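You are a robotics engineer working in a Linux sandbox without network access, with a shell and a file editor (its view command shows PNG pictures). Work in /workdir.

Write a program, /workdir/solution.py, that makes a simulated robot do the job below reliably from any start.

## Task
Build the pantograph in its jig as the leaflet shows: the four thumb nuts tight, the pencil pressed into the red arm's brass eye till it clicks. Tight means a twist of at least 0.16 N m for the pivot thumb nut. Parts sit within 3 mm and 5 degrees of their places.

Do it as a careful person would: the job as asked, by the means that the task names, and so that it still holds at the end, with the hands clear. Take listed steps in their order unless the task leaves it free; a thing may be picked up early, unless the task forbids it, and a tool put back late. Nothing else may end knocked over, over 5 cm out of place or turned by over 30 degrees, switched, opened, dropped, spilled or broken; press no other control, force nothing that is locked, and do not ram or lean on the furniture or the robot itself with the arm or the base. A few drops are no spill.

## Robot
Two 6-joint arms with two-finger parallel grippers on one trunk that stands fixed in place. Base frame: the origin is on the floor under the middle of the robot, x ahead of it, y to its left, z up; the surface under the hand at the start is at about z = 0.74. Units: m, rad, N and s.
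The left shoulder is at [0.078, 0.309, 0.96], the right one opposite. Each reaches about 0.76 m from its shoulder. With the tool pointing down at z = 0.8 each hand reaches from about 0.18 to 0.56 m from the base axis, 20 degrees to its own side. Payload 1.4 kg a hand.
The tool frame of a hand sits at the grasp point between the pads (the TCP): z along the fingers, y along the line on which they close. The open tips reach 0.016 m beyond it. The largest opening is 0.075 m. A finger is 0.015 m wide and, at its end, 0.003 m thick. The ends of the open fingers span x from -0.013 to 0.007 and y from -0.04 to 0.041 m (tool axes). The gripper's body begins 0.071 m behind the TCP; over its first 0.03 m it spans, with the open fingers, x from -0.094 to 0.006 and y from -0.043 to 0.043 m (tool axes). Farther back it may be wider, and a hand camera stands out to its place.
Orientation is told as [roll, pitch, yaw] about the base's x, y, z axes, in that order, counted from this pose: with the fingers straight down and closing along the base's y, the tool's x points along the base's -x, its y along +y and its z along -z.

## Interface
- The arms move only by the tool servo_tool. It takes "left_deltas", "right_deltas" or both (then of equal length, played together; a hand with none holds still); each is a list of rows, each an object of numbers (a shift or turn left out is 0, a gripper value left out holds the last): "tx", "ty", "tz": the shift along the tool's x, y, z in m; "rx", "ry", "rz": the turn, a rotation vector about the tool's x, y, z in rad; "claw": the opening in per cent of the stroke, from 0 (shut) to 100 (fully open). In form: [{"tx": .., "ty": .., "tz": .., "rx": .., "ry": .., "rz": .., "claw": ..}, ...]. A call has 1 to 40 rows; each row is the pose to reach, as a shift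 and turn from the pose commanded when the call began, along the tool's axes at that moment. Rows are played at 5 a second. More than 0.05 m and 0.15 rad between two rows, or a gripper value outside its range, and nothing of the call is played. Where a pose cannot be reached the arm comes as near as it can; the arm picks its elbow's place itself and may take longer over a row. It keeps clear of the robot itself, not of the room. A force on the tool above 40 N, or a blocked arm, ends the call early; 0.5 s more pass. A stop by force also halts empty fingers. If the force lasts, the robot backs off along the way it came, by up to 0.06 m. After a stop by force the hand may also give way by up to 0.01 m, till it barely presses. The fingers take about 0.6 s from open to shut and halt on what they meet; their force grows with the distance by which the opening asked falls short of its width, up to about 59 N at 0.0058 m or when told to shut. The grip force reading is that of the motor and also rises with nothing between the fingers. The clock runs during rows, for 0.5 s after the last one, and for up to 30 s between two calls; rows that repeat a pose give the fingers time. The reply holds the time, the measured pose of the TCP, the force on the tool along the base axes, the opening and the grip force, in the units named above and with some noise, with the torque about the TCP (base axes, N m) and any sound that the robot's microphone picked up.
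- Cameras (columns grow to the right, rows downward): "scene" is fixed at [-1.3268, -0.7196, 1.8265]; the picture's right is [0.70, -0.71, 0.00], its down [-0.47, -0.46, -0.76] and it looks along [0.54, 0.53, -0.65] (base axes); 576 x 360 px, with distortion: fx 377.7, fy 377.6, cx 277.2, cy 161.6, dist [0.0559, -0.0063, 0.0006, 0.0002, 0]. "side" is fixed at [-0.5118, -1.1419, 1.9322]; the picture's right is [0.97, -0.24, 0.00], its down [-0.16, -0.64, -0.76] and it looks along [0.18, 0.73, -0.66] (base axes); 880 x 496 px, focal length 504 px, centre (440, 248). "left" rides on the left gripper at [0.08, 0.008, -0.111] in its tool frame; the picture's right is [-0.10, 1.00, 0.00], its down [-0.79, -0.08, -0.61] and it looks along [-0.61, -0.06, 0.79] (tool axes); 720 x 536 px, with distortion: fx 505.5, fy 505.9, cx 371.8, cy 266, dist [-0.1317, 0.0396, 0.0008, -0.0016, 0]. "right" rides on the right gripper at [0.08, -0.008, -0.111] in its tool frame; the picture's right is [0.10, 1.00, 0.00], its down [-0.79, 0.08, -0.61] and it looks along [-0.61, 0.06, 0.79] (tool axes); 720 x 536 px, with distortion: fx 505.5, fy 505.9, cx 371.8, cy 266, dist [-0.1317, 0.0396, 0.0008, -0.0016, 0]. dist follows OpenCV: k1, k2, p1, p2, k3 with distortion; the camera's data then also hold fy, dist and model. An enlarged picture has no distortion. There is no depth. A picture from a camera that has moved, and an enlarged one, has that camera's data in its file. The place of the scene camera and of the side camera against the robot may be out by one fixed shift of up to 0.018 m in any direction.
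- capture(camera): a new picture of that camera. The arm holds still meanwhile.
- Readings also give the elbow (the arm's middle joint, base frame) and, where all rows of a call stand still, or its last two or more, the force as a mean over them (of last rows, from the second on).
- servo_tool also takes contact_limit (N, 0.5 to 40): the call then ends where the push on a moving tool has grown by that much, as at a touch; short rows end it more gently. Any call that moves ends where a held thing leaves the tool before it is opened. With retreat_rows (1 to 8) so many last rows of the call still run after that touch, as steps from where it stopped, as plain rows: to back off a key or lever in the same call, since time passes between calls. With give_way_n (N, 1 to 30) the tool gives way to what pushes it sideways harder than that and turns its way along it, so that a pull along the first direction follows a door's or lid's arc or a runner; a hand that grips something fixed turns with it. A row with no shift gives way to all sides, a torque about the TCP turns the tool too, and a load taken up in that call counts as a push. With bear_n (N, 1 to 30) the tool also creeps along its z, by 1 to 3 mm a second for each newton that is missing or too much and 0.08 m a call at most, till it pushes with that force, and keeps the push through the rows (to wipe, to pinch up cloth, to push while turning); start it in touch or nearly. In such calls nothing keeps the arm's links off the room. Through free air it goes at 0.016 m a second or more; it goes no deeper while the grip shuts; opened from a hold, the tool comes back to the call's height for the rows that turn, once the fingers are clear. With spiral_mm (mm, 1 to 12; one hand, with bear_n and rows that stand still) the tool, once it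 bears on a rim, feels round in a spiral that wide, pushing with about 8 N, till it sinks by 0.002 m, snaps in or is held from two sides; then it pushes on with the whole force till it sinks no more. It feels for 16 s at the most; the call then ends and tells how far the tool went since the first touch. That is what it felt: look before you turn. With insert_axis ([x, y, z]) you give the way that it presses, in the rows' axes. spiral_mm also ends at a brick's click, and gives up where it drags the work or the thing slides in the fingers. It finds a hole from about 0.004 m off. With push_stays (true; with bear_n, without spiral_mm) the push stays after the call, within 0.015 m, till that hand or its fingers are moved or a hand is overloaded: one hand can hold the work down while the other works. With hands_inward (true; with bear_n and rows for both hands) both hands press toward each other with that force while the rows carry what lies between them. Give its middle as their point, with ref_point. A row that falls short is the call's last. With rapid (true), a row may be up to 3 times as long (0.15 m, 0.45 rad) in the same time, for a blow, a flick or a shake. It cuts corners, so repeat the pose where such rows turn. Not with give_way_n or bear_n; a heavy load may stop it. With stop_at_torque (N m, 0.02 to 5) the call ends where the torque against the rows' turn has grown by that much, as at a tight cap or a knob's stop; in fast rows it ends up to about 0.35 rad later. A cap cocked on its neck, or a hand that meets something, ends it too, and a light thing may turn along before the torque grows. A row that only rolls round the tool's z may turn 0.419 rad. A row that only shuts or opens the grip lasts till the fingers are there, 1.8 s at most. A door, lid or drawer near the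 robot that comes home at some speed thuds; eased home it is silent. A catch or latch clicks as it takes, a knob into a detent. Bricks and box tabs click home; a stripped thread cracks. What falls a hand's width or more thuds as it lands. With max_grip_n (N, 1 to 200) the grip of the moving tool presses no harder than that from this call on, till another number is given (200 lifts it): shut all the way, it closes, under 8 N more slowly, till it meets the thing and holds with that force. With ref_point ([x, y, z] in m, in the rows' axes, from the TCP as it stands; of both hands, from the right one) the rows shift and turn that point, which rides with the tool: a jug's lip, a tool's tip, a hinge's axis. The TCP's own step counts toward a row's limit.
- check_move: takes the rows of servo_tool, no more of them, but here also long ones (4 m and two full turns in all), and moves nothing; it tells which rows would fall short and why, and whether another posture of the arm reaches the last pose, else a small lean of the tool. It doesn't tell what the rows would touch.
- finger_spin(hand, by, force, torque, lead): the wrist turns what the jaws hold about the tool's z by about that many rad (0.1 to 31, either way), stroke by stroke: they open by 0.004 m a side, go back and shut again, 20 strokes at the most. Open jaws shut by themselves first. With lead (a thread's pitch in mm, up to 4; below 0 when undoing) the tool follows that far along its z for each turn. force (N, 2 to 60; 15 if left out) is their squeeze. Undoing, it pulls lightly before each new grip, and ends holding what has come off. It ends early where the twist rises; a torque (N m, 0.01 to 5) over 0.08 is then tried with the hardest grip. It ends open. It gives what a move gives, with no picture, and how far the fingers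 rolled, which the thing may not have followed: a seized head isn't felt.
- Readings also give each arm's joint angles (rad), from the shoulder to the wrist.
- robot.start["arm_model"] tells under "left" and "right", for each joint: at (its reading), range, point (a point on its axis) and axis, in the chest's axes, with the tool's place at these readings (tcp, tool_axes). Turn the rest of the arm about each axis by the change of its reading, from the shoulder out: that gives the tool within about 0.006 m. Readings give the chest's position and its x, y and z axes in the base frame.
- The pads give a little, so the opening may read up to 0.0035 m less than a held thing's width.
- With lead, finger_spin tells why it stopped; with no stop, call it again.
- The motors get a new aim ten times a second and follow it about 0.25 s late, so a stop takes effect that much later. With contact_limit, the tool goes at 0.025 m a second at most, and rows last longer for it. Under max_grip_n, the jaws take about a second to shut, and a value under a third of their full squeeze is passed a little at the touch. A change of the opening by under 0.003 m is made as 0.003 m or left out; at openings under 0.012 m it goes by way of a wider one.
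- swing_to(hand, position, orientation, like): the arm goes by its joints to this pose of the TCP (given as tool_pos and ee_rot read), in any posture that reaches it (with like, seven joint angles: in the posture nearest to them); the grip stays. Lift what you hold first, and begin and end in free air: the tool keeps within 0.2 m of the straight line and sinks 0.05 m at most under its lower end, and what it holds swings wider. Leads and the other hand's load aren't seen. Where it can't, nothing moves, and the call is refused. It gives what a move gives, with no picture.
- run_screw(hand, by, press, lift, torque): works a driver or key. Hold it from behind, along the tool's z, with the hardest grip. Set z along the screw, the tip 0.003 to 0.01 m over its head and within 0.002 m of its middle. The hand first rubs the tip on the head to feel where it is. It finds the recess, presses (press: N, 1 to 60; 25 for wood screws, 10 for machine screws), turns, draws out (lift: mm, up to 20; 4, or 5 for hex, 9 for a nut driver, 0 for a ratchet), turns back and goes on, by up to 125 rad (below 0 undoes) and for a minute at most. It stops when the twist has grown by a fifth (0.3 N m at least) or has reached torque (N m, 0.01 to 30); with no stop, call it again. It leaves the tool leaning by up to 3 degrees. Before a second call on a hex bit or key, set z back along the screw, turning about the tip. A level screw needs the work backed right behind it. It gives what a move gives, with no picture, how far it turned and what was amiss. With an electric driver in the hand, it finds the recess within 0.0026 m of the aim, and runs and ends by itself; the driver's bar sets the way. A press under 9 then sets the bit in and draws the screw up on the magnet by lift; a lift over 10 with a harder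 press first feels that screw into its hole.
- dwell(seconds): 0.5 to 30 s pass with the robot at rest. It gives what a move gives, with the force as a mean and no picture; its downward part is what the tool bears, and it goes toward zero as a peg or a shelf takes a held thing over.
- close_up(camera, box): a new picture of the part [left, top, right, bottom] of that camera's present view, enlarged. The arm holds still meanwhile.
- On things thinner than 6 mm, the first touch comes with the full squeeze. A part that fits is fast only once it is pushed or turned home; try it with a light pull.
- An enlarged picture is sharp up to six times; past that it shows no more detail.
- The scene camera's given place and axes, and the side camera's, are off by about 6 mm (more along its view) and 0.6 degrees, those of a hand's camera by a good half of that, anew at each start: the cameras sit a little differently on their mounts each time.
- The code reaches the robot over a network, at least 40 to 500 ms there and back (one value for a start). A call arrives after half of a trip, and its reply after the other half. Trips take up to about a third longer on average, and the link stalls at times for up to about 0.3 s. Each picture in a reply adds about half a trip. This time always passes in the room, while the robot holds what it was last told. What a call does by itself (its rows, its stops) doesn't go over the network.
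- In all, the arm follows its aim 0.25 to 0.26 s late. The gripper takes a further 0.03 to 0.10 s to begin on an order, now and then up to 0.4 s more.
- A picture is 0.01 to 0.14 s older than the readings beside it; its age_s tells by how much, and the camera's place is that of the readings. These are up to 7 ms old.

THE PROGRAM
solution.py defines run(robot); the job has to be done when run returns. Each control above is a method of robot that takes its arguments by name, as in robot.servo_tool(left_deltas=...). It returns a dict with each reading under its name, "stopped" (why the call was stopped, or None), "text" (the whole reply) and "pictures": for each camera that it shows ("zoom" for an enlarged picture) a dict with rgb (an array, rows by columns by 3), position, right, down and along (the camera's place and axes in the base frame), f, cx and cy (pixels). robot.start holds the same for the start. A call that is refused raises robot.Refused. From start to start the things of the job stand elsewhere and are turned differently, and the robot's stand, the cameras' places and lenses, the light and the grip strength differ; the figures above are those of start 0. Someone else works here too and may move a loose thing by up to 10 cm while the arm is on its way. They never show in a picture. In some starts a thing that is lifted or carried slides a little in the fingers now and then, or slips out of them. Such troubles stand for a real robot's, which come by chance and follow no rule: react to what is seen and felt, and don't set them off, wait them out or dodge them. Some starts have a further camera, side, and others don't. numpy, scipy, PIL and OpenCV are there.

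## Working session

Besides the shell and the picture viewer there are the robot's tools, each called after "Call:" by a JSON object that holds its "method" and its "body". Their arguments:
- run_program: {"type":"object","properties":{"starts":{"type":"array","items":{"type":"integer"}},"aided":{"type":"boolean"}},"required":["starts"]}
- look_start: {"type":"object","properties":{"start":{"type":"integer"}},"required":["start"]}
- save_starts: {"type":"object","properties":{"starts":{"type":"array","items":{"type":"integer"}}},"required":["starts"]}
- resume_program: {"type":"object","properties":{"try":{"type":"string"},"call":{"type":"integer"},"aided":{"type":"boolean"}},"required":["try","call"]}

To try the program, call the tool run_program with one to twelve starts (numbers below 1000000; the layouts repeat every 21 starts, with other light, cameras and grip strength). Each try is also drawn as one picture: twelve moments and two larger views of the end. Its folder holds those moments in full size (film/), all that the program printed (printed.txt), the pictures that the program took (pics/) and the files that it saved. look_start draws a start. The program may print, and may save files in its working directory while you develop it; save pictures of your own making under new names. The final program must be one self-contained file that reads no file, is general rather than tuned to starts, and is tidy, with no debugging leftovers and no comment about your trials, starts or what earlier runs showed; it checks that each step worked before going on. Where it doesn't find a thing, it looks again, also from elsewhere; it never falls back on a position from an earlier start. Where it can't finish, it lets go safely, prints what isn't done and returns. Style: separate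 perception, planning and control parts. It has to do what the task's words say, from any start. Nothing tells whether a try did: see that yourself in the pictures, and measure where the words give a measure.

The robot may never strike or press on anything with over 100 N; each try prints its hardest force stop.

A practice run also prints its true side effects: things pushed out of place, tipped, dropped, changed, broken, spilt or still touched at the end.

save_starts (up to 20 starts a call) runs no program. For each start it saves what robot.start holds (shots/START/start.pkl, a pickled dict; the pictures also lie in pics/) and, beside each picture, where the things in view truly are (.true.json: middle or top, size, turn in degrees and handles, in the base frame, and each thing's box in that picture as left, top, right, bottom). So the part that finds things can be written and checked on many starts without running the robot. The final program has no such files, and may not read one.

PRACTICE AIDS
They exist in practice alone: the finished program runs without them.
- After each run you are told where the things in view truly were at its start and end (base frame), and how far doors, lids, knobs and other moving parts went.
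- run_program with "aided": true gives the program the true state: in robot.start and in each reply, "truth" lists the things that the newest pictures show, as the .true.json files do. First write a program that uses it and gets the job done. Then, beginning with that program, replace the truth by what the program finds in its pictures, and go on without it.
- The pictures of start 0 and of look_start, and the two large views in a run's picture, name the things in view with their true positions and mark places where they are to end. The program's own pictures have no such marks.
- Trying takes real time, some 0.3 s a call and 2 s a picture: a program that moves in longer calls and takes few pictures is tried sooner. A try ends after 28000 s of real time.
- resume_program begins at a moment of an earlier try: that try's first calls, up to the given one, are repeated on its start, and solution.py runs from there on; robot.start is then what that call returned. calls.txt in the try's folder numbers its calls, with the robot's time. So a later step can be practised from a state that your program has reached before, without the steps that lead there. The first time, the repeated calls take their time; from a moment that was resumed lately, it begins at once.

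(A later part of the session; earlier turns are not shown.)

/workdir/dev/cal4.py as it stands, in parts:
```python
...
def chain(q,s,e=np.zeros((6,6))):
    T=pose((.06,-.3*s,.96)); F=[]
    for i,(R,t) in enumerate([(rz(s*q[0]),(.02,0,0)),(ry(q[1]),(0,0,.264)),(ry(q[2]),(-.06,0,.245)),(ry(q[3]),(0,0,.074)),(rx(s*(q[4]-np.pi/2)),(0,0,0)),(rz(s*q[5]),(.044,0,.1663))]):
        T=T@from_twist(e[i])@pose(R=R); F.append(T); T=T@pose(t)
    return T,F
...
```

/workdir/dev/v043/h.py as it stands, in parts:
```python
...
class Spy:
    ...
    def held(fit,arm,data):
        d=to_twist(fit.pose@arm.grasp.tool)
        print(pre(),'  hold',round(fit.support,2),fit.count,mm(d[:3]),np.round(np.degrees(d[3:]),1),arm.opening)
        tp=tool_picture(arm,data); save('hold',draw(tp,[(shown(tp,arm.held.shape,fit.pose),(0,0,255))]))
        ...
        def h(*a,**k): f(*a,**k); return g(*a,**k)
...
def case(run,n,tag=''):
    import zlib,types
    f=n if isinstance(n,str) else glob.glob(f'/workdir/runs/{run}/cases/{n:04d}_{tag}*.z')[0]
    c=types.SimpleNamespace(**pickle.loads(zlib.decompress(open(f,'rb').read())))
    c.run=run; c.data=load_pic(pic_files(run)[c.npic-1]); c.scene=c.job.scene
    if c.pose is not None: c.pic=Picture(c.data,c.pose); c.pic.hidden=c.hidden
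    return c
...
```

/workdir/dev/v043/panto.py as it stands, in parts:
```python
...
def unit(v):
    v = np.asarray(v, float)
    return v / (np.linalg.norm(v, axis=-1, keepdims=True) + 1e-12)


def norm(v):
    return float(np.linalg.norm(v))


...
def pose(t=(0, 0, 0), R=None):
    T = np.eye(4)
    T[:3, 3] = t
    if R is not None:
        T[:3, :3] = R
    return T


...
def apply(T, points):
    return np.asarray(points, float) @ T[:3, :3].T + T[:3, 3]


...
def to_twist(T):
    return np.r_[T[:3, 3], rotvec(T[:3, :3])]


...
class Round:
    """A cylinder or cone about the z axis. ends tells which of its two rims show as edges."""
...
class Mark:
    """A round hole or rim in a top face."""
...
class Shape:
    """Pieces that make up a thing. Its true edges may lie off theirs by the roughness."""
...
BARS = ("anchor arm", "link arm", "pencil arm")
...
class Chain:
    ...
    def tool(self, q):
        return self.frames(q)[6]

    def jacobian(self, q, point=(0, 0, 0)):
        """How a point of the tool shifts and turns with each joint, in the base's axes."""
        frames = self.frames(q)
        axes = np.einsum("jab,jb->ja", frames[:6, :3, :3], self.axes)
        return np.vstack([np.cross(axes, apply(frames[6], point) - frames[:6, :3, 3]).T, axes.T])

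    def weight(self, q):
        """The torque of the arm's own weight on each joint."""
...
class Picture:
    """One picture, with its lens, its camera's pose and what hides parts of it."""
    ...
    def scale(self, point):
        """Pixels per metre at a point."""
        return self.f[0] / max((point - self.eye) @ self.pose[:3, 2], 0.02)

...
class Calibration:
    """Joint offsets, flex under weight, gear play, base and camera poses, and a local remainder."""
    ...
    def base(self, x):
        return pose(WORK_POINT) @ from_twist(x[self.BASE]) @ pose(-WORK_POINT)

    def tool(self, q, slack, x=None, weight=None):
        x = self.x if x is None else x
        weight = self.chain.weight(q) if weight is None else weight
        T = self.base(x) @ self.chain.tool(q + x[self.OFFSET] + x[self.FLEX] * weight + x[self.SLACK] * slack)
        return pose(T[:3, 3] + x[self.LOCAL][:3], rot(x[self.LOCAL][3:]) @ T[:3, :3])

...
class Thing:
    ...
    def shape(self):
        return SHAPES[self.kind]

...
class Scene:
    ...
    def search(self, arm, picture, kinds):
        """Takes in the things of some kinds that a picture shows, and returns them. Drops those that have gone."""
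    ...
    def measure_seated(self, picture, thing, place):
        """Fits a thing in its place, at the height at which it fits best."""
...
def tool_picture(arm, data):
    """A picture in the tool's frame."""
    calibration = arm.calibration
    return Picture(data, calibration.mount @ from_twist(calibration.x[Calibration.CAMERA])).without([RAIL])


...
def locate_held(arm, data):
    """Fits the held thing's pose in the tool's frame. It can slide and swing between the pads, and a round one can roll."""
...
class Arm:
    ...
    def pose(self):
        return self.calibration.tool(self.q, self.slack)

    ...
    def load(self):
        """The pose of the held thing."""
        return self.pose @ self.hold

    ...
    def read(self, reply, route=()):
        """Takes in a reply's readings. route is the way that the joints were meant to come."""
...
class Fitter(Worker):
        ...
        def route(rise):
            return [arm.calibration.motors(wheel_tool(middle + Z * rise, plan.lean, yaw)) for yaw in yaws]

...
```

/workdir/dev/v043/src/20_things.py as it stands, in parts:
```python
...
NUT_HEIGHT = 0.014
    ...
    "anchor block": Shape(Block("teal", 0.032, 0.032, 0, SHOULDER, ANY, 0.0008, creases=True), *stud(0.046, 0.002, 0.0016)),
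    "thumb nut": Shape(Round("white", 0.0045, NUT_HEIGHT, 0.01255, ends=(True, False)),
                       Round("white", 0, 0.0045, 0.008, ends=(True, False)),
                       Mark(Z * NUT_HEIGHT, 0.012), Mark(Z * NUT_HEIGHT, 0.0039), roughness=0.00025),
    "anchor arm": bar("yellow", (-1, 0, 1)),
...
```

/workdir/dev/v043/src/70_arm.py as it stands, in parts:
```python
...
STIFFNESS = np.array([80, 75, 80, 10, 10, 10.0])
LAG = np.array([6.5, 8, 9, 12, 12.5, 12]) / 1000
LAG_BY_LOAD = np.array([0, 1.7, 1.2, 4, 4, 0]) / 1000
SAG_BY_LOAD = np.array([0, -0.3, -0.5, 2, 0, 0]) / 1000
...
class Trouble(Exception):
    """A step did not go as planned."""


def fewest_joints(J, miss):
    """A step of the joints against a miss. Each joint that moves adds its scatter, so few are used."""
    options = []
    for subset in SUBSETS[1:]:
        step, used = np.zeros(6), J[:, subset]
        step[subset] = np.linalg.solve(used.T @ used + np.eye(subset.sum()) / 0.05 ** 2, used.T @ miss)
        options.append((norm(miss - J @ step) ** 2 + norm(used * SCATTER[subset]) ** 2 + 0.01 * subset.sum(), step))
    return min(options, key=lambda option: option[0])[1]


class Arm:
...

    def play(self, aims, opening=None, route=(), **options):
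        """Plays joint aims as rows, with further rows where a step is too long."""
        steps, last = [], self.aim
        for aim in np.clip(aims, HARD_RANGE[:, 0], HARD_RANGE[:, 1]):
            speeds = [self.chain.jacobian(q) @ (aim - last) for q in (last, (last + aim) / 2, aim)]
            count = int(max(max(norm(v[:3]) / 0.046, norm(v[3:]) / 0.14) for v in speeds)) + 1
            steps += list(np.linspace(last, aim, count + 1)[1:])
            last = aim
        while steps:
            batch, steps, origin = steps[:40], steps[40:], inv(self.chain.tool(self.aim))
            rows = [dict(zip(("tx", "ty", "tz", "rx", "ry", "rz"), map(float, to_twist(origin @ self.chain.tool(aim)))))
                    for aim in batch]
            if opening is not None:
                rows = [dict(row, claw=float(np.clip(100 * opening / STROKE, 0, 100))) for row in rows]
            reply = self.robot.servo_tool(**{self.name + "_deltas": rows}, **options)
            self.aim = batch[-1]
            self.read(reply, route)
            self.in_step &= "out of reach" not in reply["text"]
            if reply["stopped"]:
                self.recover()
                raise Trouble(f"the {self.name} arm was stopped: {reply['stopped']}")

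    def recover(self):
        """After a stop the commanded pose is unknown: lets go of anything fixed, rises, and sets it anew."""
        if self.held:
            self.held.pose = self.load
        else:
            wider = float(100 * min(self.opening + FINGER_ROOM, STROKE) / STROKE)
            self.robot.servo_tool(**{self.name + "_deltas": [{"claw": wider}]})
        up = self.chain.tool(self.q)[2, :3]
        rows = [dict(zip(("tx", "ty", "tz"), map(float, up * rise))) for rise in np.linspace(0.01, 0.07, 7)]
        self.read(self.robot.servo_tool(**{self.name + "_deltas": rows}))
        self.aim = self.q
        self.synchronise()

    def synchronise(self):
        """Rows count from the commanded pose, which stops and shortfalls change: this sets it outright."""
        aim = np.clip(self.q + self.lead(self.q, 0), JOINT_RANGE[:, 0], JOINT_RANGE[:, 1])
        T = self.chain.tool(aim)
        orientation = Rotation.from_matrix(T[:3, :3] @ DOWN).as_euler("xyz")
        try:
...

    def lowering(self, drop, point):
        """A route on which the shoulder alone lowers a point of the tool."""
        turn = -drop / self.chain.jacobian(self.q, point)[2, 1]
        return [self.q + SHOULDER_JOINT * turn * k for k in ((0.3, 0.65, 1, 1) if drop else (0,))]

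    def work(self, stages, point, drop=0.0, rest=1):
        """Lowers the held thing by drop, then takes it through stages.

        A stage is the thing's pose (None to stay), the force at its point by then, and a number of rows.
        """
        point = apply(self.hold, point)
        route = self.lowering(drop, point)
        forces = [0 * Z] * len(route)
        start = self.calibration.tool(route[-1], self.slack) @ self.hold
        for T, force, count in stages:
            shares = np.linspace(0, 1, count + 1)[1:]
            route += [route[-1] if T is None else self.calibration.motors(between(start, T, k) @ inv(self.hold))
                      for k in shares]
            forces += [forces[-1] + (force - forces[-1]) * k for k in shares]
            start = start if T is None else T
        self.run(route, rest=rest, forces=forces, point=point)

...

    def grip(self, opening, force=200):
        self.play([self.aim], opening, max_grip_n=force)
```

```bash
cd /workdir; cat dev/world.py dev/feas.py dev/lay.py; ls dev; ls runs | tail -20; ls runs/043_start7 | head -30
```

```text
exec(open('/workdir/dev/h.py').read())
JIGS=[(.342,-.02),(.342,.03),(.392,.13),(.392,.08),(.442,-.02),(.342,-.02),(.442,.03),(.342,-.02),(.442,.13),(.342,-.02),(.392,.03),(.342,-.07),(.392,-.02),(.342,.23),(.392,.08),(.442,.13),(.392,.08),(.342,.33),(.392,.08),(.392,-.02),(.392,.03)]
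NAMES={'pivot thumb nut':'thumb nut','pantograph pencil':'pencil in stand'}
def world(s,axis=0):
    n,w=pickle.load(open('/workdir/runs/021_start1/ck_prep.pkl','rb')); S=w.scene
    for a in w.arms: a.calibration=Calibration(a.chain,a.calibration.mount)
    S.jig=pose((*JIGS[s],0.76)); S.things=[Thing('post holder',pose((JIGS[s][0]+0.173,JIGS[s][1]-0.335,0.74),rz(np.pi/2)))]
    S.seen_white[:]=False
    for x in truth(s):
        k=NAMES.get(x['name'],x['name'])
        if k not in STOCK or k=='post holder': continue
        R=rz(np.radians(x['yaw']+(axis if x['tilt']>45 else 0)))@ry(np.pi/2*(x['tilt']>45))
        mid=SHAPES['pencil' if k=='pencil in stand' else k].middle
        S.things.append(Thing(k,pose(np.array(x['centre'])-R@mid,R)))
    return w
exec(open('/workdir/dev/world.py').read())
for s in map(int,sys.argv[1:]):
  for axis in (0,45,90):
    w=world(s,axis); S=w.scene; out=[]
    for a in w.arms: a.troubles=[]
    for group in LEAFLET[:2]:
        for step in group:
            kind='pencil in stand' if step.kind=='pencil' else step.kind
            goal=S.jig@step.place
            ms=[(plan_move(S,w.arms,t,goal),t) for t in S.loose(kind)]
            if not ms: continue
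            m,t=min(ms,key=lambda x:x[0].cost if x[0] else 1e9); txt=''
            for k in range(5):
                if m and m.cost<AWKWARD: break
                d=plan_drag(S,w.arms,t)
                if not d: break
                txt+=f'D{d.arm.name[0]}{np.round(d.way[:2]*100)}'; t.pose=shifted(t.pose,d.way); m=plan_move(S,w.arms,t,goal)
            if txt or not m or m.cost>9.5: out.append(f'{step.name[:8]}:{txt}'+(f'{m.arm.name[0]}{"" if m.final else "R"}{"a" if m.grasp.rough else ""}{m.cost:.0f}' if m else f'NONE{np.round(t.middle[:2]*100)}'))
            t.pose=goal; t.seat=step.name
    print(s,axis,' '.join(out),flush=True)
import json,pickle,numpy as np
for s in range(21):
    T={}
    import glob
    seen=[]
    for f in glob.glob(f'shots/{s}/pics/*.true.json'):
        for x in json.load(open(f))['things']:
            if not any(x['centre']==y['centre'] and x['name']==y['name'] for y in seen): seen.append(x)
    g=lambda n:' '.join(f"({x['centre'][0]*100:.0f},{x['centre'][1]*100:.0f}"+(f" L{x['yaw']:.0f}" if x['tilt']>3 else '')+')' for x in seen if x['name']==n)
    a=[x for x in seen if x['name']=='anchor arm'][0]
    print(s,'P',g('pivot post'),'T',g('tracer post'),'A',g('anchor block'),'N',g('pivot thumb nut'),'pen',g('pantograph pencil'),'Y',g('anchor arm'),a['yaw'])
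an1.py
an2.py
an3.py
b1.py
b2.py
base0.py
body.pkl
build.py
c1.py
c2.py
cal1.pkl
cal1.py
cal2.py
cal3.py
cal4.py
cal5.py
d1.py
d2.py
d3.py
dbg.py
dims.py
f1.py
f2.py
f3.py
f4.py
feas.py
geo.py
h.py
j1.py
j2.py
j3.py
jig1.pkl
jigfit0.py
jigfit1.py
k0.py
k1.py
kin0.py
lay.py
lg.py
lib.py
m1.py
n1.py
n2.py
p1.py
panto.py
pd.py
pl
q1.py
q2.py
replay.py
rp.py
rp2.py
s1.py
stiff.py
survey.pkl
t1.py
t2.py
t3.py
t4.py
t5.py
t6.py
t7.py
t8.py
v043
v1.py
world.py
x_nuts.py
035_start3
036_start1
037_start1
038_start1
039_start1
040_start1
041_start1
042_start1
043_start0
043_start1
043_start10
043_start11
043_start2
043_start3
043_start4
043_start5
043_start6
043_start7
043_start8
043_start9
calls.txt
cases
ck_1000.pkl
ck_125.pkl
ck_161.pkl
ck_191.pkl
ck_255.pkl
ck_279.pkl
ck_302.pkl
ck_342.pkl
ck_373.pkl
ck_489.pkl
ck_615.pkl
ck_69.pkl
ck_737.pkl
ck_855.pkl
ck_925.pkl
ck_97.pkl
film
film.png
log.pkl
o
pics
printed.txt
solution.py
```

```bash
cd /workdir; cat dev/c2.py; sed -n 95,152p src/15_shapes.py; python - <<'E'
import pickle
s=pickle.load(open('shots/0/start.pkl','rb'))
print(s['arm_model']['right']['range'])
E
grep -h -A1 -m3 "out of reach" runs/043_start3/printed.txt | cut -c1-300
```

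```text
exec(open('/workdir/dev/h.py').read())
def shrunk(c,S):
    sc=c.pic.scale(c.T[:3,3]); k=min(1,S/sc)
    if k>0.95: return c.pic
    d=dict(c.data); d['rgb']=cv2.resize(c.data['rgb'],None,fx=k,fy=k,interpolation=cv2.INTER_AREA)
    for key in('f','fy','cx','cy'):
        if key in d: d[key]=d[key]*k
    p=Picture(d,c.pose); p.hidden=cv2.resize(c.hidden,(p.width,p.height),interpolation=cv2.INTER_NEAREST); return p
import collections
R=collections.defaultdict(list)
for f in sorted(glob.glob('/workdir/runs/043_*/cases/*_measure.z')):
    run=f.split('/')[3]; c=case(run,f)
    if c.thing.kind in BARS: continue
    fits=[c.scene.measure(shrunk(c,S),c.thing,c.T,*c.args) for S in (1e9,6000,4000,2800)]
    sup=[f.support for f in fits]; d=[norm(apply(f.pose,c.thing.shape.middle)-apply(fits[0].pose,c.thing.shape.middle))*1000 for f in fits[1:]]
    R[c.thing.kind].append(sup+d)
    if sup[0]<0.56 or max(d)>1.5: print(run[9:],c.n,c.thing.kind[:6],int(c.pic.scale(c.T[:3,3])),np.round(np.array(sup)*100).astype(int),np.round(d,1))
np.set_printoptions(precision=2)
for k,v in R.items(): print(k,len(v),np.median(v,0))
                parts.append(line_edges(Z * bottom + out * lower, Z * top + out * upper, -out,
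                                        int(np.clip((top - bottom) / 0.0018, 1, 20)), self.colour, 0.15))
        for (z, radius), sign, shown in zip(self.rims, (-1, 1), self.ends):
            if shown:
                ring = ring_edges(Z * z, radius, int(np.clip(radius / 0.0004, 8, 36)), self.colour)
                wall = -ring.inward @ level(heading(eye)) > limit
                if (eye[2] - z) * sign > 0:
                    parts.append(some(ring, ~wall | self.creases))
                else:
                    parts.append(some(ring._replace(inward=ring.inward * 0.1 - sign * Z), wall))
        return join(parts)


class Mark:
    """A round hole or rim in a top face."""
    solid = None

    def __init__(self, centre, radius):
        self.centre = np.array(centre, float)
        self.ring = ring_edges(self.centre, radius, int(np.clip(radius / 0.0003, 14, 36)))

    def edges(self, eye):
        return some(self.ring, np.full(len(self.ring.point), unit(eye - self.centre)[2] > 0.2))


def skin(solid, spacing):
    """Points all over a body's surface."""
    points = []
    for triangle in solid.corners[ConvexHull(solid.corners).simplices]:
        count = int(np.linalg.norm(triangle - np.roll(triangle, 1, 0), axis=1).max() / spacing * 1.5) + 1
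        points += [np.array([i, j, count - i - j]) @ triangle / count for i in range(count + 1) for j in range(count + 1 - i)]
    points = np.vstack([solid.corners, points])
    first = np.unique(np.round(points / spacing), axis=0, return_index=True)[1]
    return points[np.union1d(first, np.arange(len(solid.corners)))]


class Shape:
    """Pieces that make up a thing. Its true edges may lie off theirs by the roughness."""

    def __init__(self, *pieces, roughness=0.00012):
        self.pieces, self.roughness = pieces, roughness
        self.solids = [piece.solid for piece in pieces if piece.solid]
        self.corners = np.vstack([solid.corners for solid in self.solids])
        self.skin = np.vstack([skin(solid, 0.006) for solid in self.solids])
        self.middle = (self.corners.min(0) + self.corners.max(0)) / 2

    def edges(self, eye):
        parts = []
        for piece in self.pieces:
            edges = piece.edges(eye)
            for solid in self.solids:
                if solid is not piece.solid:
                    edges = some(edges, ~solid.hides(edges.point, eye, -0.0002))
            parts.append(edges)
        return join(parts)

    def at(self, T):
        return [solid.at(T) for solid in self.solids]
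[[-2.58309, 3.01942], [-1.53589, 2.05949], [0.0, 0.0], [0.03491, 3.05433], [-1.53589, 1.53589], [0.03491, 3.10669], [-2.05949, 2.05949]]
[548 990s]   note left hand out of reach, approached as far as the arm can: row 1 (row 1: the arm can't take that pose from this posture; short by 0.0 m and 0.07 rad)
far nut: the left arm was stopped: stopped in row 1 (left hand): the arm was blocked (hand on something outside); the commanded pose is now the measured one
```

```bash
cd /workdir; cat > dev/c3.py <<'E'
exec(open('/workdir/dev/h.py').read())
def small_data(data,k):
    if k>0.95: return data
    d=dict(data); d['rgb']=cv2.resize(data['rgb'],None,fx=k,fy=k,interpolation=cv2.INTER_AREA)
    for key in('f','fy','cx','cy'):
        if key in d: d[key]=d[key]*k
    return d
def shrunk(c,S):
    sc=c.pic.scale(c.T[:3,3]); k=min(1,S/sc)
    if k>0.95: return c.pic
    p=Picture(small_data(c.data,k),c.pose); p.hidden=cv2.resize(c.hidden,(p.width,p.height),interpolation=cv2.INTER_NEAREST); return p
import collections
np.set_printoptions(precision=2,suppress=True,linewidth=200)
R=collections.defaultdict(list)
if sys.argv[1]=='seat':
  for f in sorted(glob.glob('/workdir/runs/043_*/cases/*_seated.z')):
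    run=f.split('/')[3]; c=case(run,f)
    fits=[c.scene.measure_seated(shrunk(c,S),c.thing,c.T) for S in (1e9,5000,3600)]
    sup=[f.support for f in fits]; m=c.thing.shape.middle
    d=[(apply(f.pose,m)-apply(c.T,m))[2]*1000 for f in fits]
    R[c.thing.kind].append(sup+d)
    if min(sup)<0.6 or max(d)-min(d)>1.5: print(run[9:],c.n,c.thing.kind[:8],int(c.pic.scale(c.T[:3,3])),np.round(np.array(sup)*100).astype(int),np.round(d,1),fits[-1].count)
else:
  for f in sorted(glob.glob('/workdir/runs/043_*/cases/*_held.z'))[::3]:
    run=f.split('/')[3]; c=case(run,f); arm=c.arm
    if arm.held.kind in BARS: continue
    sc=tool_picture(arm,c.data).scale(arm.hold[:3,3]); m=arm.held.shape.middle
    fits=[locate_held(arm,small_data(c.data,min(1,S/sc))) for S in (1e9,6500,4500)]
    sup=[f.support for f in fits]; d=[norm(apply(f.pose,m)-apply(fits[0].pose,m))*1000 for f in fits[1:]]
    R[arm.held.kind].append(sup+d)
    if min(sup)<0.5 or max(d)>1.5: print(run[9:],c.n,arm.held.kind[:8],int(sc),np.round(np.array(sup)*100).astype(int),np.round(d,1))
for k,v in R.items(): print(k,len(v),np.median(v,0),np.percentile(v,10,axis=0))
E
python dev/c3.py seat > /tmp/seat.txt & python dev/c3.py held > /tmp/held.txt; wait; cat /tmp/seat.txt /tmp/held.txt
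```

```text
0 753 thumb nu 11614 [69 69 65] [ 9.7 11.9 11.5] 74
0 895 thumb nu 11023 [60 59 62] [2.4 2.2 2.3] 29
10 1226 thumb nu 7573 [0 0 0] [0. 0. 0.] 0
10 1268 thumb nu 10120 [0 0 0] [0. 0. 0.] 0
10 1276 thumb nu 8007 [0 0 0] [0. 0. 0.] 0
11 291 tracer p 12218 [45 94 98] [ 5.  -0.9 -0. ] 47
11 294 tracer p 10153 [91 92 80] [ 1.3 -0.1  2.1] 54
2 246 pivot po 8287 [51 64 69] [0.2 0.2 0.3] 45
3 200 anchor b 8018 [91 86 82] [-1.   0.1  0.6] 88
3 916 thumb nu 11736 [75 76 72] [2.2 0.7 1.9] 75
3 919 thumb nu 10719 [69 73 74] [1.1 1.2 3.1] 74
3 988 thumb nu 9625 [0 0 0] [0. 0. 0.] 0
3 1050 thumb nu 11931 [0 0 0] [0. 0. 0.] 0
3 1099 thumb nu 23465 [0 0 0] [0. 0. 0.] 0
5 159 pivot po 9855 [69 77 87] [-0.4  1.6  1.6] 61
5 189 anchor b 7468 [46 52 72] [1.  1.  0.7] 90
5 192 anchor b 7439 [63 81 90] [ 2.7 -1.  -0.9] 93
7 764 thumb nu 11725 [70 78 66] [7.2 8.8 8.4] 74
7 857 thumb nu 10898 [69 74 72] [0.5 2.8 2.6] 74
7 927 thumb nu 10734 [64 70 68] [1.7 4.4 4. ] 74
8 247 tracer p 11852 [100  96  96] [-1.   3.   2.9] 48
9 758 thumb nu 10781 [70 65 62] [2.5 3.9 0.7] 74
9 866 thumb nu 10597 [72 74 64] [2.6 4.4 4.2] 74
9 881 thumb nu 9085 [0 0 0] [0. 0. 0.] 0
9 910 thumb nu 7200 [0 0 0] [0. 0. 0.] 0
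9 915 thumb nu 11400 [76 84 61] [1.8 2.9 1.1] 75
9 942 thumb nu 18235 [0 0 0] [0. 0. 0.] 0
9 960 thumb nu 10844 [66 64 68] [2.4 0.8 3.9] 74
pivot post 34 [ 0.89  0.93  0.92 -0.12 -0.09 -0.1 ] [ 0.72  0.78  0.79 -0.58 -0.65 -0.6 ]
anchor block 10 [0.85 0.86 0.88 0.23 0.01 0.02] [ 0.62  0.61  0.81 -1.   -1.   -0.96]
tracer post 9 [0.84 0.95 0.96 0.18 0.09 0.03] [ 0.68  0.89  0.83 -0.34 -0.29 -0.05]
anchor arm 9 [0.95 0.95 0.97 0.43 0.43 0.43] [0.94 0.94 0.95 0.1  0.1  0.12]
link arm 14 [ 0.94  0.94  0.94 -0.83 -0.83 -0.83] [ 0.82  0.82  0.82 -1.04 -1.04 -1.04]
pencil arm 7 [0.96 0.96 0.96 0.18 0.18 0.16] [ 0.88  0.88  0.88 -0.38 -0.38 -0.39]
thumb nut 85 [0.74 0.74 0.71 2.38 2.81 3.09] [0.24 0.23 0.24 0.   0.   0.  ]
0 222 tracer p 7878 [61 64 74] [3.1 0.1]
1 213 tracer p 10600 [80 72 74] [1.9 0.8]
1 266 tracer p 8342 [66 71 79] [3.8 1.8]
10 159 pivot po 15119 [65 63 80] [0.6 6.3]
10 188 pivot po 14174 [54 66 77] [3.4 0.5]
10 215 pivot po 15177 [60 59 70] [6.5 2.7]
10 264 pivot po 11979 [78 78 76] [0.2 1.6]
11 271 tracer p 14192 [73 75 85] [6.2 0.9]
3 127 pivot po 11945 [72 81 81] [1.8 1.4]
3 266 tracer p 14115 [63 66 67] [0.9 2. ]
7 1016 pencil 7378 [49 51 57] [0.4 0.7]
8 140 pivot po 11879 [43 56 70] [7.4 7.2]
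pivot post 32 [0.71 0.74 0.8  0.19 0.34] [0.55 0.6  0.68 0.05 0.12]
anchor block 10 [0.73 0.79 0.82 0.27 0.27] [0.63 0.61 0.62 0.07 0.04]
tracer post 12 [0.68 0.71 0.77 0.98 0.84] [0.61 0.65 0.74 0.18 0.14]
thumb nut 38 [0.9  0.87 0.8  0.17 0.29] [0.83 0.8  0.73 0.05 0.05]
pencil 1 [0.49 0.51 0.57 0.37 0.7 ] [0.49 0.51 0.57 0.37 0.7 ]
```

```bash
cd /workdir; sed -n 1,75p runs/043_start10/printed.txt | grep -v "^\[ck" | cut -c1-150
```

```text
[17 30s] survey
[67 152s] prepared [393.4  26.6 760. ] yaw 1 tilt 0.0 [('post hol', np.float64(0.85), 57, -30), ('pencil i', np.float64(0.79), 43, -28), ('anchor b', 
[67 152s] STEP far
[71 161s]  pick pivot post 0.82 right final 3.6 0.006  [ 517 -228  790] L42 y37 -> [604  29 794] L41 y31
[75 169s]   measure pivot post 0.83 81 [ 1.5  1.9 -1.9] [ 523.8 -222.8  737.9] yaw 6 tilt 0.3
[84 180s]   hold 0.87 60 [-0.5  0.2 -0.1] [-0.2 -0.2 -0.3] 0.0041
[87 182s]   hold 0.77 60 [-0.5  0.2  0.1] [ 0.1 -0.6  0.2] 0.0041
[93 193s]   work [223.4  10.9 -10.1] tilt 0.3 [2.7, 2.3, 6.2] 
[97 196s]   seated pivot post 0.86 56 [-0.1  0.1 -0. ]
[97 196s] STEP left
[99 202s]  pick pivot post 0.82 right final 3.3 0.006  [ 427 -367  791] L35 y-42 -> [495 116 795] L35 y46
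[103 207s]   measure pivot post 0.87 77 [ 2.  -0.9 -2.1] [ 432.1 -372.2  737.9] yaw 4 tilt 0.5
[113 222s]   hold 0.95 57 [-0.5  0.2  1.6] [0.  0.5 0.6] 0.0044
[116 223s]   hold 0.84 68 [-0.5  0.2  1.6] [-0.   0.5  0.5] 0.0044
[120 232s]   work [121.4 104.4  -2.8] tilt 1.8 [2.1, 2.0, 6.2] 
[124 236s]   hold 0.8 61 [-0.6  0.2  1.7] [-0.1  0.5  0.5] 0.0044
[127 244s]   work [ 98.3  81.4 -12.6] tilt 0.3 [-0.1, -0.4, 6.5] 
[131 247s]   seated pivot post 0.94 53 [ 0.   0.  -0.6]
[131 247s] STEP right
[133 253s]  pick pivot post 0.64 right final 7.8 0.006  [ 784 -363  797] L62 y-4 -> [498 -62 801] L62 y16
[137 257s]   measure pivot post 0.76 59 [ 2.7 -0.7 -2.2] [ 791.2 -364.7  737.4] yaw 68 tilt 0.4
right: the fingers closed to 0.0000 m on the pivot post
[143 264s] REGROUP [('right', None, 0.0)]
[144 267s] STEP right
[146 271s]  inspect: not seen pivot post [ 791.1 -364.7  756.4] False
[146 271s]  pick pivot post 0.81 right final 4.8 0.006  [ 708 -339  757] L46 y-28 -> [503 -69 795] L44 y-89
[150 276s]   measure pivot post 0.96 68 [-2.4 -0.9 -1.5] [ 750.8 -363.5  747.8] yaw 168 tilt 89.1
[159 290s]   hold 0.65 48 [ 1.  -0.2  0.9] [-0.6 14.3  0.5] 0.0041
[162 293s]   hold 0.47 68 [ 1.1 -0.3  0.8] [-1.1 17.1  0.9] 0.0041
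[170 305s]   work [121.  -75.7  -0.9] tilt 1.9 [0.2, 1.1, 6.8] 
[174 309s]   hold 0.66 47 [ 0.2 -0.4  1.5] [-1.1 12.5  0.4] 0.0041
[184 323s]   work [101.4 -97.4   1.5] tilt 1.4 [-3.7, -1.6, 7.8] 
[188 327s]   hold 0.54 48 [ 1.  -0.2  0.7] [-0.9 13.7  0.8] 0.0041
[192 336s]   work [ 93.1 -75.5  -2.3] tilt 1.7 [-3.6, 0.9, 7.4] 
[196 340s]   hold 0.54 48 [ 1.5 -0.3  2.1] [-0.6 12.7  0.4] 0.0037
[202 350s]   work [119.2 -96.2   3.3] tilt 1.7 [3.0, -1.0, 8.4] 
[206 354s]   hold 0.48 52 [3.8 0.3 5.2] [ 3.9 16.8 -5.1] 0.0037
[211 364s]   work [120.5 -74.9  -1.6] tilt 2.1 [2.4, 0.3, 7.0] 
[215 367s]   hold 0.6 40 [-3.  -0.2 -1.3] [-0.1 13.  -0.2] 0.0037
[220 377s]   work [ 97.5 -97.   -4.9] tilt 0.9 [-1.7, -0.8, 6.6] 
right: the pivot post does not go into its socket
[221 380s] REGROUP [('right', 'pivot post', 0.0037)]
[226 391s]   hold 0.53 38 [-2.1 -0.4 -1.4] [-0.5  9.   0.2] 0.0037
[227 395s]   work [ 22.3 -78.5  27. ] tilt 1.1 [-2.0, -1.9, 2.8] 
[229 397s] STEP right
[231 403s]  inspect: not seen pivot post [417.7 -51.4 779. ] False
[231 403s]  pick pivot post 0.76 right RELAY 7.6 0.018  [421 -72 779] L1 y82 -> [425 -45 779] L0 y31
[235 410s]   measure pivot post 0.8 81 [-0.1  1.1 -1.9] [424.1 -50.3 767.1] yaw 15 tilt 90.3
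[244 422s]   hold 0.86 80 [-1.4  0.2 -0.9] [ 0.4  0.7 -0.5] 0.017
[245 425s]   work [ 24.6 -73.8   8.6] tilt 89.9 [1.0, 0.0, 1.6] 
[251 442s]  pick pivot post 0.7 left final 4.5 0.006  [402 -59 779] L41 y-148 -> [493 -61 790] L48 y1
[255 448s]   measure pivot post 0.71 75 [ 0.1 -0.2  0.7] [440.6 -34.6 769.3] yaw 7 tilt 90.9
[264 464s]   hold 0.78 67 [ 1.1 -0.2 -0.3] [-1.   1.7 -0.5] 0.0044
[267 466s]   hold 0.77 61 [ 1.1 -0.2 -0.4] [-1.   1.7 -0.5] 0.0044
[273 476s]   work [113.4 -97.9  -8.1] tilt 0.6 [0.2, -0.2, 4.1] 
[277 479s]   seated pivot post 0.84 57 [-0.2  0.1  0. ]
[277 479s] STEP anchor
[281 491s]  pick anchor block 0.66 right final 3.7 0.006  [ 344 -312  787] L35 y53 -> [386 203 792] L35 y46
[285 496s]   measure anchor block 0.47 149 [0.2 0.2 0.4] [ 346.6 -307.1  739.8] yaw 8 tilt 0.4
anchor: the anchor block is not where it was
[285 496s] REGROUP [('right', None, 0.0184)]
[286 499s] STEP anchor
[286 499s] seek [ 346.6 -307.4  754.4]
[290 508s]  pick anchor block 0.71 right final 3.8 0.032  [ 347 -304  775] L40 y-82 -> [389 202 779] L41 y91
[294 514s]   measure anchor block 0.76 120 [ 0.7  0.1 -0.4] [ 349.1 -308.   739.4] yaw 8 tilt 0.8
[302 529s]   hold 0.64 120 [-0.3  0.2  0.9] [ 0.4  0.6 -0.4] 0.0313
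[305 532s]   hold 0.57 120 [ 0.3  0.2 -0.4] [ 0.3 -0.2 -0.3] 0.0313
[311 542s]   work [ 16.9 195.3 -17.1] tilt 0.4 [1.7, 0.0, 10.0] 
```

```bash
cd /workdir; cat > dev/c4.py <<'E'
exec(open('/workdir/dev/c3.py').read().split('import collections')[0])
np.set_printoptions(precision=1,suppress=True,linewidth=200)
def nut(d,e): return Shape(Round("white", 0.0045, NUT_HEIGHT, 0.01255+d, ends=(True, False)), Round("white", 0, 0.0045, 0.008, ends=(True, False)), Mark(Z * NUT_HEIGHT, 0.012+e), Mark(Z * NUT_HEIGHT, 0.0039), roughness=0.00025)
variants=[nut(0,0),nut(0.00012,0),nut(0.00012,0.00012),nut(0.00025,0.00025)]
out=[]
for run in ['043_start%d'%k for k in (0,3,7,9,11,1,10)]:
    txt=open(f'/workdir/runs/{run}/printed.txt').read().split('\n')
    for i,l in enumerate(txt):
        if 'seated thumb nut' in l and any('twists' in x for x in txt[max(0,i-3):i]):
            n=int(l[1:].split()[0]); c=case(run,n,'seated'); m=c.thing.shape.middle; row=[]
            for v in variants:
                panto.SHAPES['thumb nut']=v
                for S in (1e9,5000):
                    f=c.scene.measure_seated(shrunk(c,S),c.thing,c.T); row+=[(apply(f.pose,m)-apply(c.T,m))[2]*1000]
            el=np.degrees(np.arcsin(unit(c.pic.eye-c.T[:3,3])[2]))
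            print(run[9:],n,int(el),np.array(row),round(f.support,2)); out.append(row)
print(np.median(out,0),np.std(out,0))
E
python dev/c4.py
```

```text
0 495 33 [-0.1 -0.1 -0.2 -0.1 -0.2 -0.1 -0.3 -0.2] 0.87
0 631 56 [ 0.2  0.6  0.6  0.6  0.3  0.3 -0.6 -0.4] 0.77
3 704 63 [ 1.3  0.8  1.5  1.8  1.3  1.5 -0.   0.4] 0.8
3 808 48 [-0.6 -0.6 -0.7 -0.7 -0.9 -0.8 -1.1 -1.1] 0.88
3 916 63 [ 2.2  0.7  0.8  0.6  0.5  1.   0.  -0.2] 0.77
3 985 70 [2.2 2.4 2.4 2.8 0.7 1.  1.6 0.6] 0.74
3 1122 55 [ 0.3  0.4  0.3  0.3 -0.4 -0.4 -0.1 -0.5] 0.81
7 489 33 [-0.1 -0.  -0.2 -0.1 -0.2 -0.1 -0.3 -0.2] 0.78
7 615 63 [1.6 1.8 1.7 1.8 1.3 1.6 0.2 0.5] 0.77
7 737 65 [1.4 1.5 0.7 1.8 0.2 1.5 0.6 0.2] 0.8
7 854 64 [2.1 0.9 2.5 2.3 1.1 2.1 0.  0.1] 0.71
7 924 65 [2.2 2.5 2.2 2.6 2.  1.3 0.7 1. ] 0.78
7 1000 64 [2.  2.4 2.  1.6 1.7 2.1 0.5 1.8] 0.79
9 508 36 [-0.6 -0.4 -0.6 -0.5 -0.7 -0.5 -0.8 -0.7] 0.85
11 589 37 [-0.   0.3 -0.1  0.2 -0.1  0.2 -0.  -0. ] 0.76
11 683 48 [ 0.3  0.3  0.   0.2 -0.2  0.  -0.4  0.1] 0.87
11 815 63 [ 1.3  1.2  2.1  2.2  0.3  0.2  0.6 -0.1] 0.7
11 910 63 [2.7 2.9 2.6 2.2 1.6 1.8 0.6 0.7] 0.84
11 935 56 [ 0.3  0.4 -0.2 -0.2 -0.5  0.2 -0.6 -0.6] 0.69
10 792 29 [1.7 1.8 1.7 1.7 1.6 1.7 1.6 1.7] 0.89
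10 887 56 [ 0.8  0.9  0.8  0.9  0.   0.6 -0.2 -0.1] 0.75
10 1223 64 [2.6 2.5 1.6 2.6 1.4 1.5 0.9 1.2] 0.71
[ 1.3  0.8  0.8  1.3  0.3  0.8 -0.   0.1] [1.1 1.  1.1 1.1 0.9 0.9 0.7 0.7]
```

```bash
cd /workdir; cat > dev/c5.py <<'E'
exec(open('/workdir/dev/c3.py').read().split('import collections')[0])
import re
np.set_printoptions(precision=1,suppress=True,linewidth=200)
def nut(d,e): return Shape(Round("white", 0.0045, NUT_HEIGHT, 0.01255+d, ends=(True, False)), Round("white", 0, 0.0045, 0.008, ends=(True, False)), Mark(Z * NUT_HEIGHT, 0.012+e), Mark(Z * NUT_HEIGHT, 0.0039), roughness=0.00025)
variants=[nut(0,0),nut(0.00025,0.00025),nut(0.00035,0.0002)]
out=[]
for run in ['043_start%d'%k for k in (0,3,7,9,11,1,10)]:
    txt=[l for l in open(f'/workdir/runs/{run}/printed.txt').read().split('\n') if 'note' not in l]; step=''
    for i,l in enumerate(txt[:-1]):
        if 'STEP' in l: step=l.split('STEP ')[1]
        if step.endswith('nut') and '  work' in l and 'hold' in txt[i-1] and 'seated' in txt[i+1]:
            p=np.array(re.search(r'work \[(.*?)\]',l).group(1).split(),float)/1000-SEAT[step[:-4]]
            n=int(txt[i-1][1:].split()[0]); c=case(run,n,'held'); arm=c.arm
            los=unit((arm.pose@arm.calibration.mount)[:3,2]*(1,1,0)); side=np.cross(Z,los)
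            sc=tool_picture(arm,c.data).scale(arm.hold[:3,3]); row=[]; sup=[]
            panto.SHAPES['thumb nut']=variants[0]; base=locate_held(arm,c.data).pose
            for v in variants:
                panto.SHAPES['thumb nut']=v
                f=locate_held(arm,small_data(c.data,min(1,6500/sc)))
                row.append((p+arm.pose[:3,:3]@(f.pose[:3,3]-base[:3,3]))@los*1000); sup.append(f.support*100)
            print(run[9:],n,'lean',int(np.degrees(np.arccos(-arm.pose[2,2]))),np.array(row),round(p@side*1000,1),np.array(sup).astype(int)); out.append(row)
print(np.mean(out,0),np.std(out,0))
E
python dev/c5.py
```

```text
0 397 lean 27 [-0.8  0.1  0.6] -0.0 [91 89 86]
0 554 lean 18 [-0.8  0.5  1.2] 0.5 [88 86 85]
0 651 lean 26 [-0.9 -0.   1. ] 0.2 [97 93 92]
0 746 lean 10 [-0.6  0.4  0.3] -0.6 [84 85 78]
0 1049 lean 9 [-0.6  0.5  0.9] 0.1 [86 89 83]
3 487 lean 33 [-0.7 -0.3 -0. ] 0.1 [91 77 79]
3 610 lean 34 [-2.5 -1.8 -1.3] -0.5 [86 77 80]
3 722 lean 27 [-0.6 -0.1  0. ] 0.0 [87 79 84]
3 829 lean 18 [-0.7  0.6  0.4] 0.1 [81 82 81]
7 393 lean 27 [-1.6 -0.9 -0.6] 0.3 [90 85 86]
7 507 lean 28 [-1.7 -1.  -0.6] 0.5 [89 81 81]
7 635 lean 1 [-0.8 -0.2  0. ] 0.1 [72 72 77]
7 754 lean 0 [-0.9  0.4  0.5] -0.1 [79 81 81]
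9 410 lean 27 [-0.5 -0.2 -0. ] -0.2 [91 78 79]
9 540 lean 17 [0.4 1.4 2.6] -0.1 [87 82 82]
9 667 lean 1 [-0.7  1.1  1.7] 0.1 [93 92 90]
9 785 lean 8 [0.5 1.8 2.1] -0.2 [92 90 89]
11 494 lean 26 [-1.4 -0.8 -0.8] -0.0 [82 79 83]
11 606 lean 19 [-0.7  0.   0.1] -0.1 [86 80 80]
11 724 lean 40 [-2.6 -2.2 -1.9] 0.3 [86 81 80]
11 833 lean 41 [-3.6 -2.6 -2.3] 0.4 [80 87 87]
10 691 lean 40 [-1.3 -1.  -0.7] 0.1 [92 79 82]
10 813 lean 35 [-0.8 -0.3 -0.1] 0.1 [91 86 84]
10 907 lean 39 [-0.7 -0.5 -0.3] 0.4 [85 75 79]
10 1123 lean 8 [0.2 1.3 2.1] -0.6 [85 83 86]
[-1.  -0.1  0.2] [0.9 1.  1.2]
```

```bash
cd /workdir; python - <<'E'
import re
def sub(path, old, new, count=1):
    s=open(path).read()
    assert s.count(old)>=1, (path, old)
    open(path,'w').write(s.replace(old,new,count))
p='src/70_arm.py'
s=open(p).read()
a=s.index('    def play(self'); b=s.index('    def lowering(self')
s=s[:a]+'''    def play(self, aims, opening=None, route=(), **options):
        """Plays joint aims as rows, with further rows where a step is too long. There is one opening, or one for each aim."""
        steps, last = [], self.aim
        for aim, width in zip(np.clip(aims, *HARD_RANGE.T), np.broadcast_to(opening, len(aims))):
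            speeds = [self.chain.jacobian(q) @ (aim - last) for q in (last, (last + aim) / 2, aim)]
            count = int(max(max(norm(v[:3]) / 0.046, norm(v[3:]) / 0.14) for v in speeds)) + 1
            steps += [(q, width) for q in np.linspace(last, aim, count + 1)[1:]]
            last = aim
        while steps:
            batch, steps, origin = steps[:40], steps[40:], inv(self.chain.tool(self.aim))
            rows = [servo_row(origin @ self.chain.tool(aim), width) for aim, width in batch]
            reply = self.robot.servo_tool(**{self.name + "_deltas": rows}, **options)
            self.aim = batch[-1][0]
            self.read(reply, route)
            if reply["stopped"] or "out of reach" in reply["text"]:
                self.synchronise()
                raise Stop(f"the {self.name} arm was stopped: {reply['stopped'] or 'out of reach'}")

    def synchronise(self):
        """Rows count from the commanded pose, which stops and shortfalls change: this sets it outright."""
        self.aim = np.clip(self.q + self.lead(self.q, 0), *HARD_RANGE.T)
        T = self.chain.tool(self.aim)
        orientation = Rotation.from_matrix(T[:3, :3] @ DOWN).as_euler("xyz")
        self.in_step = False
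        with contextlib.suppress(self.robot.Refused):
            self.read(self.robot.swing_to(hand=self.name, position=T[:3, 3].tolist(), orientation=orientation.tolist(),
                                          like=np.insert(self.aim, 2, 0).tolist()))
            self.in_step = True

    def lead(self, q, direction):
        """How far past its goal each joint has to be aimed; direction runs from -1 to 1."""
        load = self.chain.weight(q)
        return SAG_BY_LOAD * load + direction * (LAG + LAG_BY_LOAD * abs(load))

    def run(self, route, opening=None, forces=None, point=(0, 0, 0), fingers_first=False, **options):
        """Takes the joints along a route. forces, one for each step, are to act at a point of the tool.

        Where the fingers open first, the arm stops pushing before they do.
        """
        trail, aims, pause = self.q, [], []
        for k, q in enumerate(route):
            trail = q - np.clip(q - trail, -0.004, 0.004)
            direction = (q - trail) / 0.004
            aims.append(q + self.lead(q, direction) + self.calibration.x[Calibration.SLACK] * direction)
            if forces is not None:
                aims[-1] = aims[-1] + self.chain.jacobian(q, point)[:3].T @ forces[k] / STIFFNESS
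        aims += aims[-1:]
        if fingers_first:
            pause = [self.q + self.lead(self.q, 0)] * 2 * (opening > self.opening)
            aims = (pause[:1] or [self.aim]) + aims
        self.play(pause + aims, [None] * len(pause) + [opening] * len(aims), route[:-1], **options)

'''+s[b:]
s=s.replace('''    """A step did not go as planned."""

''','''    """A step did not go as planned."""


class Stop(Trouble):
    """The robot ended a move early."""


def servo_row(step, opening):
    row = dict(zip(("tx", "ty", "tz", "rx", "ry", "rz"), map(float, to_twist(step))))
    return row if opening is None else dict(row, claw=float(np.clip(100 * opening / STROKE, 0, 100)))

''')
s=s.replace('def work(self, stages, point, drop=0.0, rest=1):','def work(self, stages, point, drop=0.0):').replace('self.run(route, rest=rest, forces=forces, point=point)','self.run(route, forces=forces, point=point)')
s=s.replace('''    def grip(self, opening, force=200):
        self.play([self.aim], opening, max_grip_n=force)''','''    def grip(self, opening, force=200):
        self.run([], opening, fingers_first=True, max_grip_n=force)''')
open(p,'w').write(s)
sub('src/20_things.py','''Round("white", 0.0045, NUT_HEIGHT, 0.01255, ends''','''Round("white", 0.0045, NUT_HEIGHT, 0.0128, ends''')
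sub('src/20_things.py','Mark(Z * NUT_HEIGHT, 0.012)','Mark(Z * NUT_HEIGHT, 0.01225)')
E
grep -n "rest=" src/*.py; grep -n "torque" runs/04*/printed.txt | head -3; python - <<'E'
import pickle
L=pickle.load(open('/workdir/runs/043_start7/log.pkl','rb'))
import collections
n=0
for e in L[420:440]:
    print(e[0],e[1],len(e[2].get('right_deltas',e[2].get('left_deltas',[]))),e[3].get('clock'),e[3].get('right_ft_torque'),e[3].get('right_opening'))
E
```

```text
421 servo_tool 17 723.2 [0.08, -0.01, 0.07] 0.0243
422 servo_tool 21 728.3 [-0.04, -0.01, -0.04] 0.0384
423 servo_tool 1 729.2 [0.01, -0.06, 0.04] 0.0384
424 servo_tool 17 733.7 [0.04, -0.02, 0.06] 0.0246
425 servo_tool 21 738.9 [-0.03, -0.01, -0.02] 0.0378
426 servo_tool 1 739.8 [-0.03, -0.06, 0.01] 0.0378
427 servo_tool 17 744.3 [-0.01, -0.05, 0.08] 0.025
428 servo_tool 21 749.4 [-0.05, -0.01, -0.05] 0.0378
429 servo_tool 1 750.3 [-0.02, -0.06, -0.05] 0.0378
430 servo_tool 17 755.1 [0.1, -0.01, 0.09] 0.0243
431 servo_tool 21 760.3 [0.02, -0.04, -0.06] 0.0384
432 servo_tool 1 761.2 [-0.02, -0.01, 0.02] 0.0384
433 servo_tool 17 765.9 [-0.01, 0.02, 0.06] 0.025
434 servo_tool 21 771.1 [-0.05, -0.02, -0.03] 0.0378
435 servo_tool 1 772.2 [0.03, -0.05, 0.02] 0.0378
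436 servo_tool 1 773.1 [-0.01, 0.01, 0.02] 0.0378
437 servo_tool 1 774.0 [-0.09, 0.03, -0.03] 0.0378
438 servo_tool 17 778.6 [0.01, -0.03, 0.08] 0.0246
439 servo_tool 20 783.3 [-0.02, -0.01, -0.04] 0.0378
440 servo_tool 1 784.4 [0.01, -0.02, 0.0] 0.0378
```

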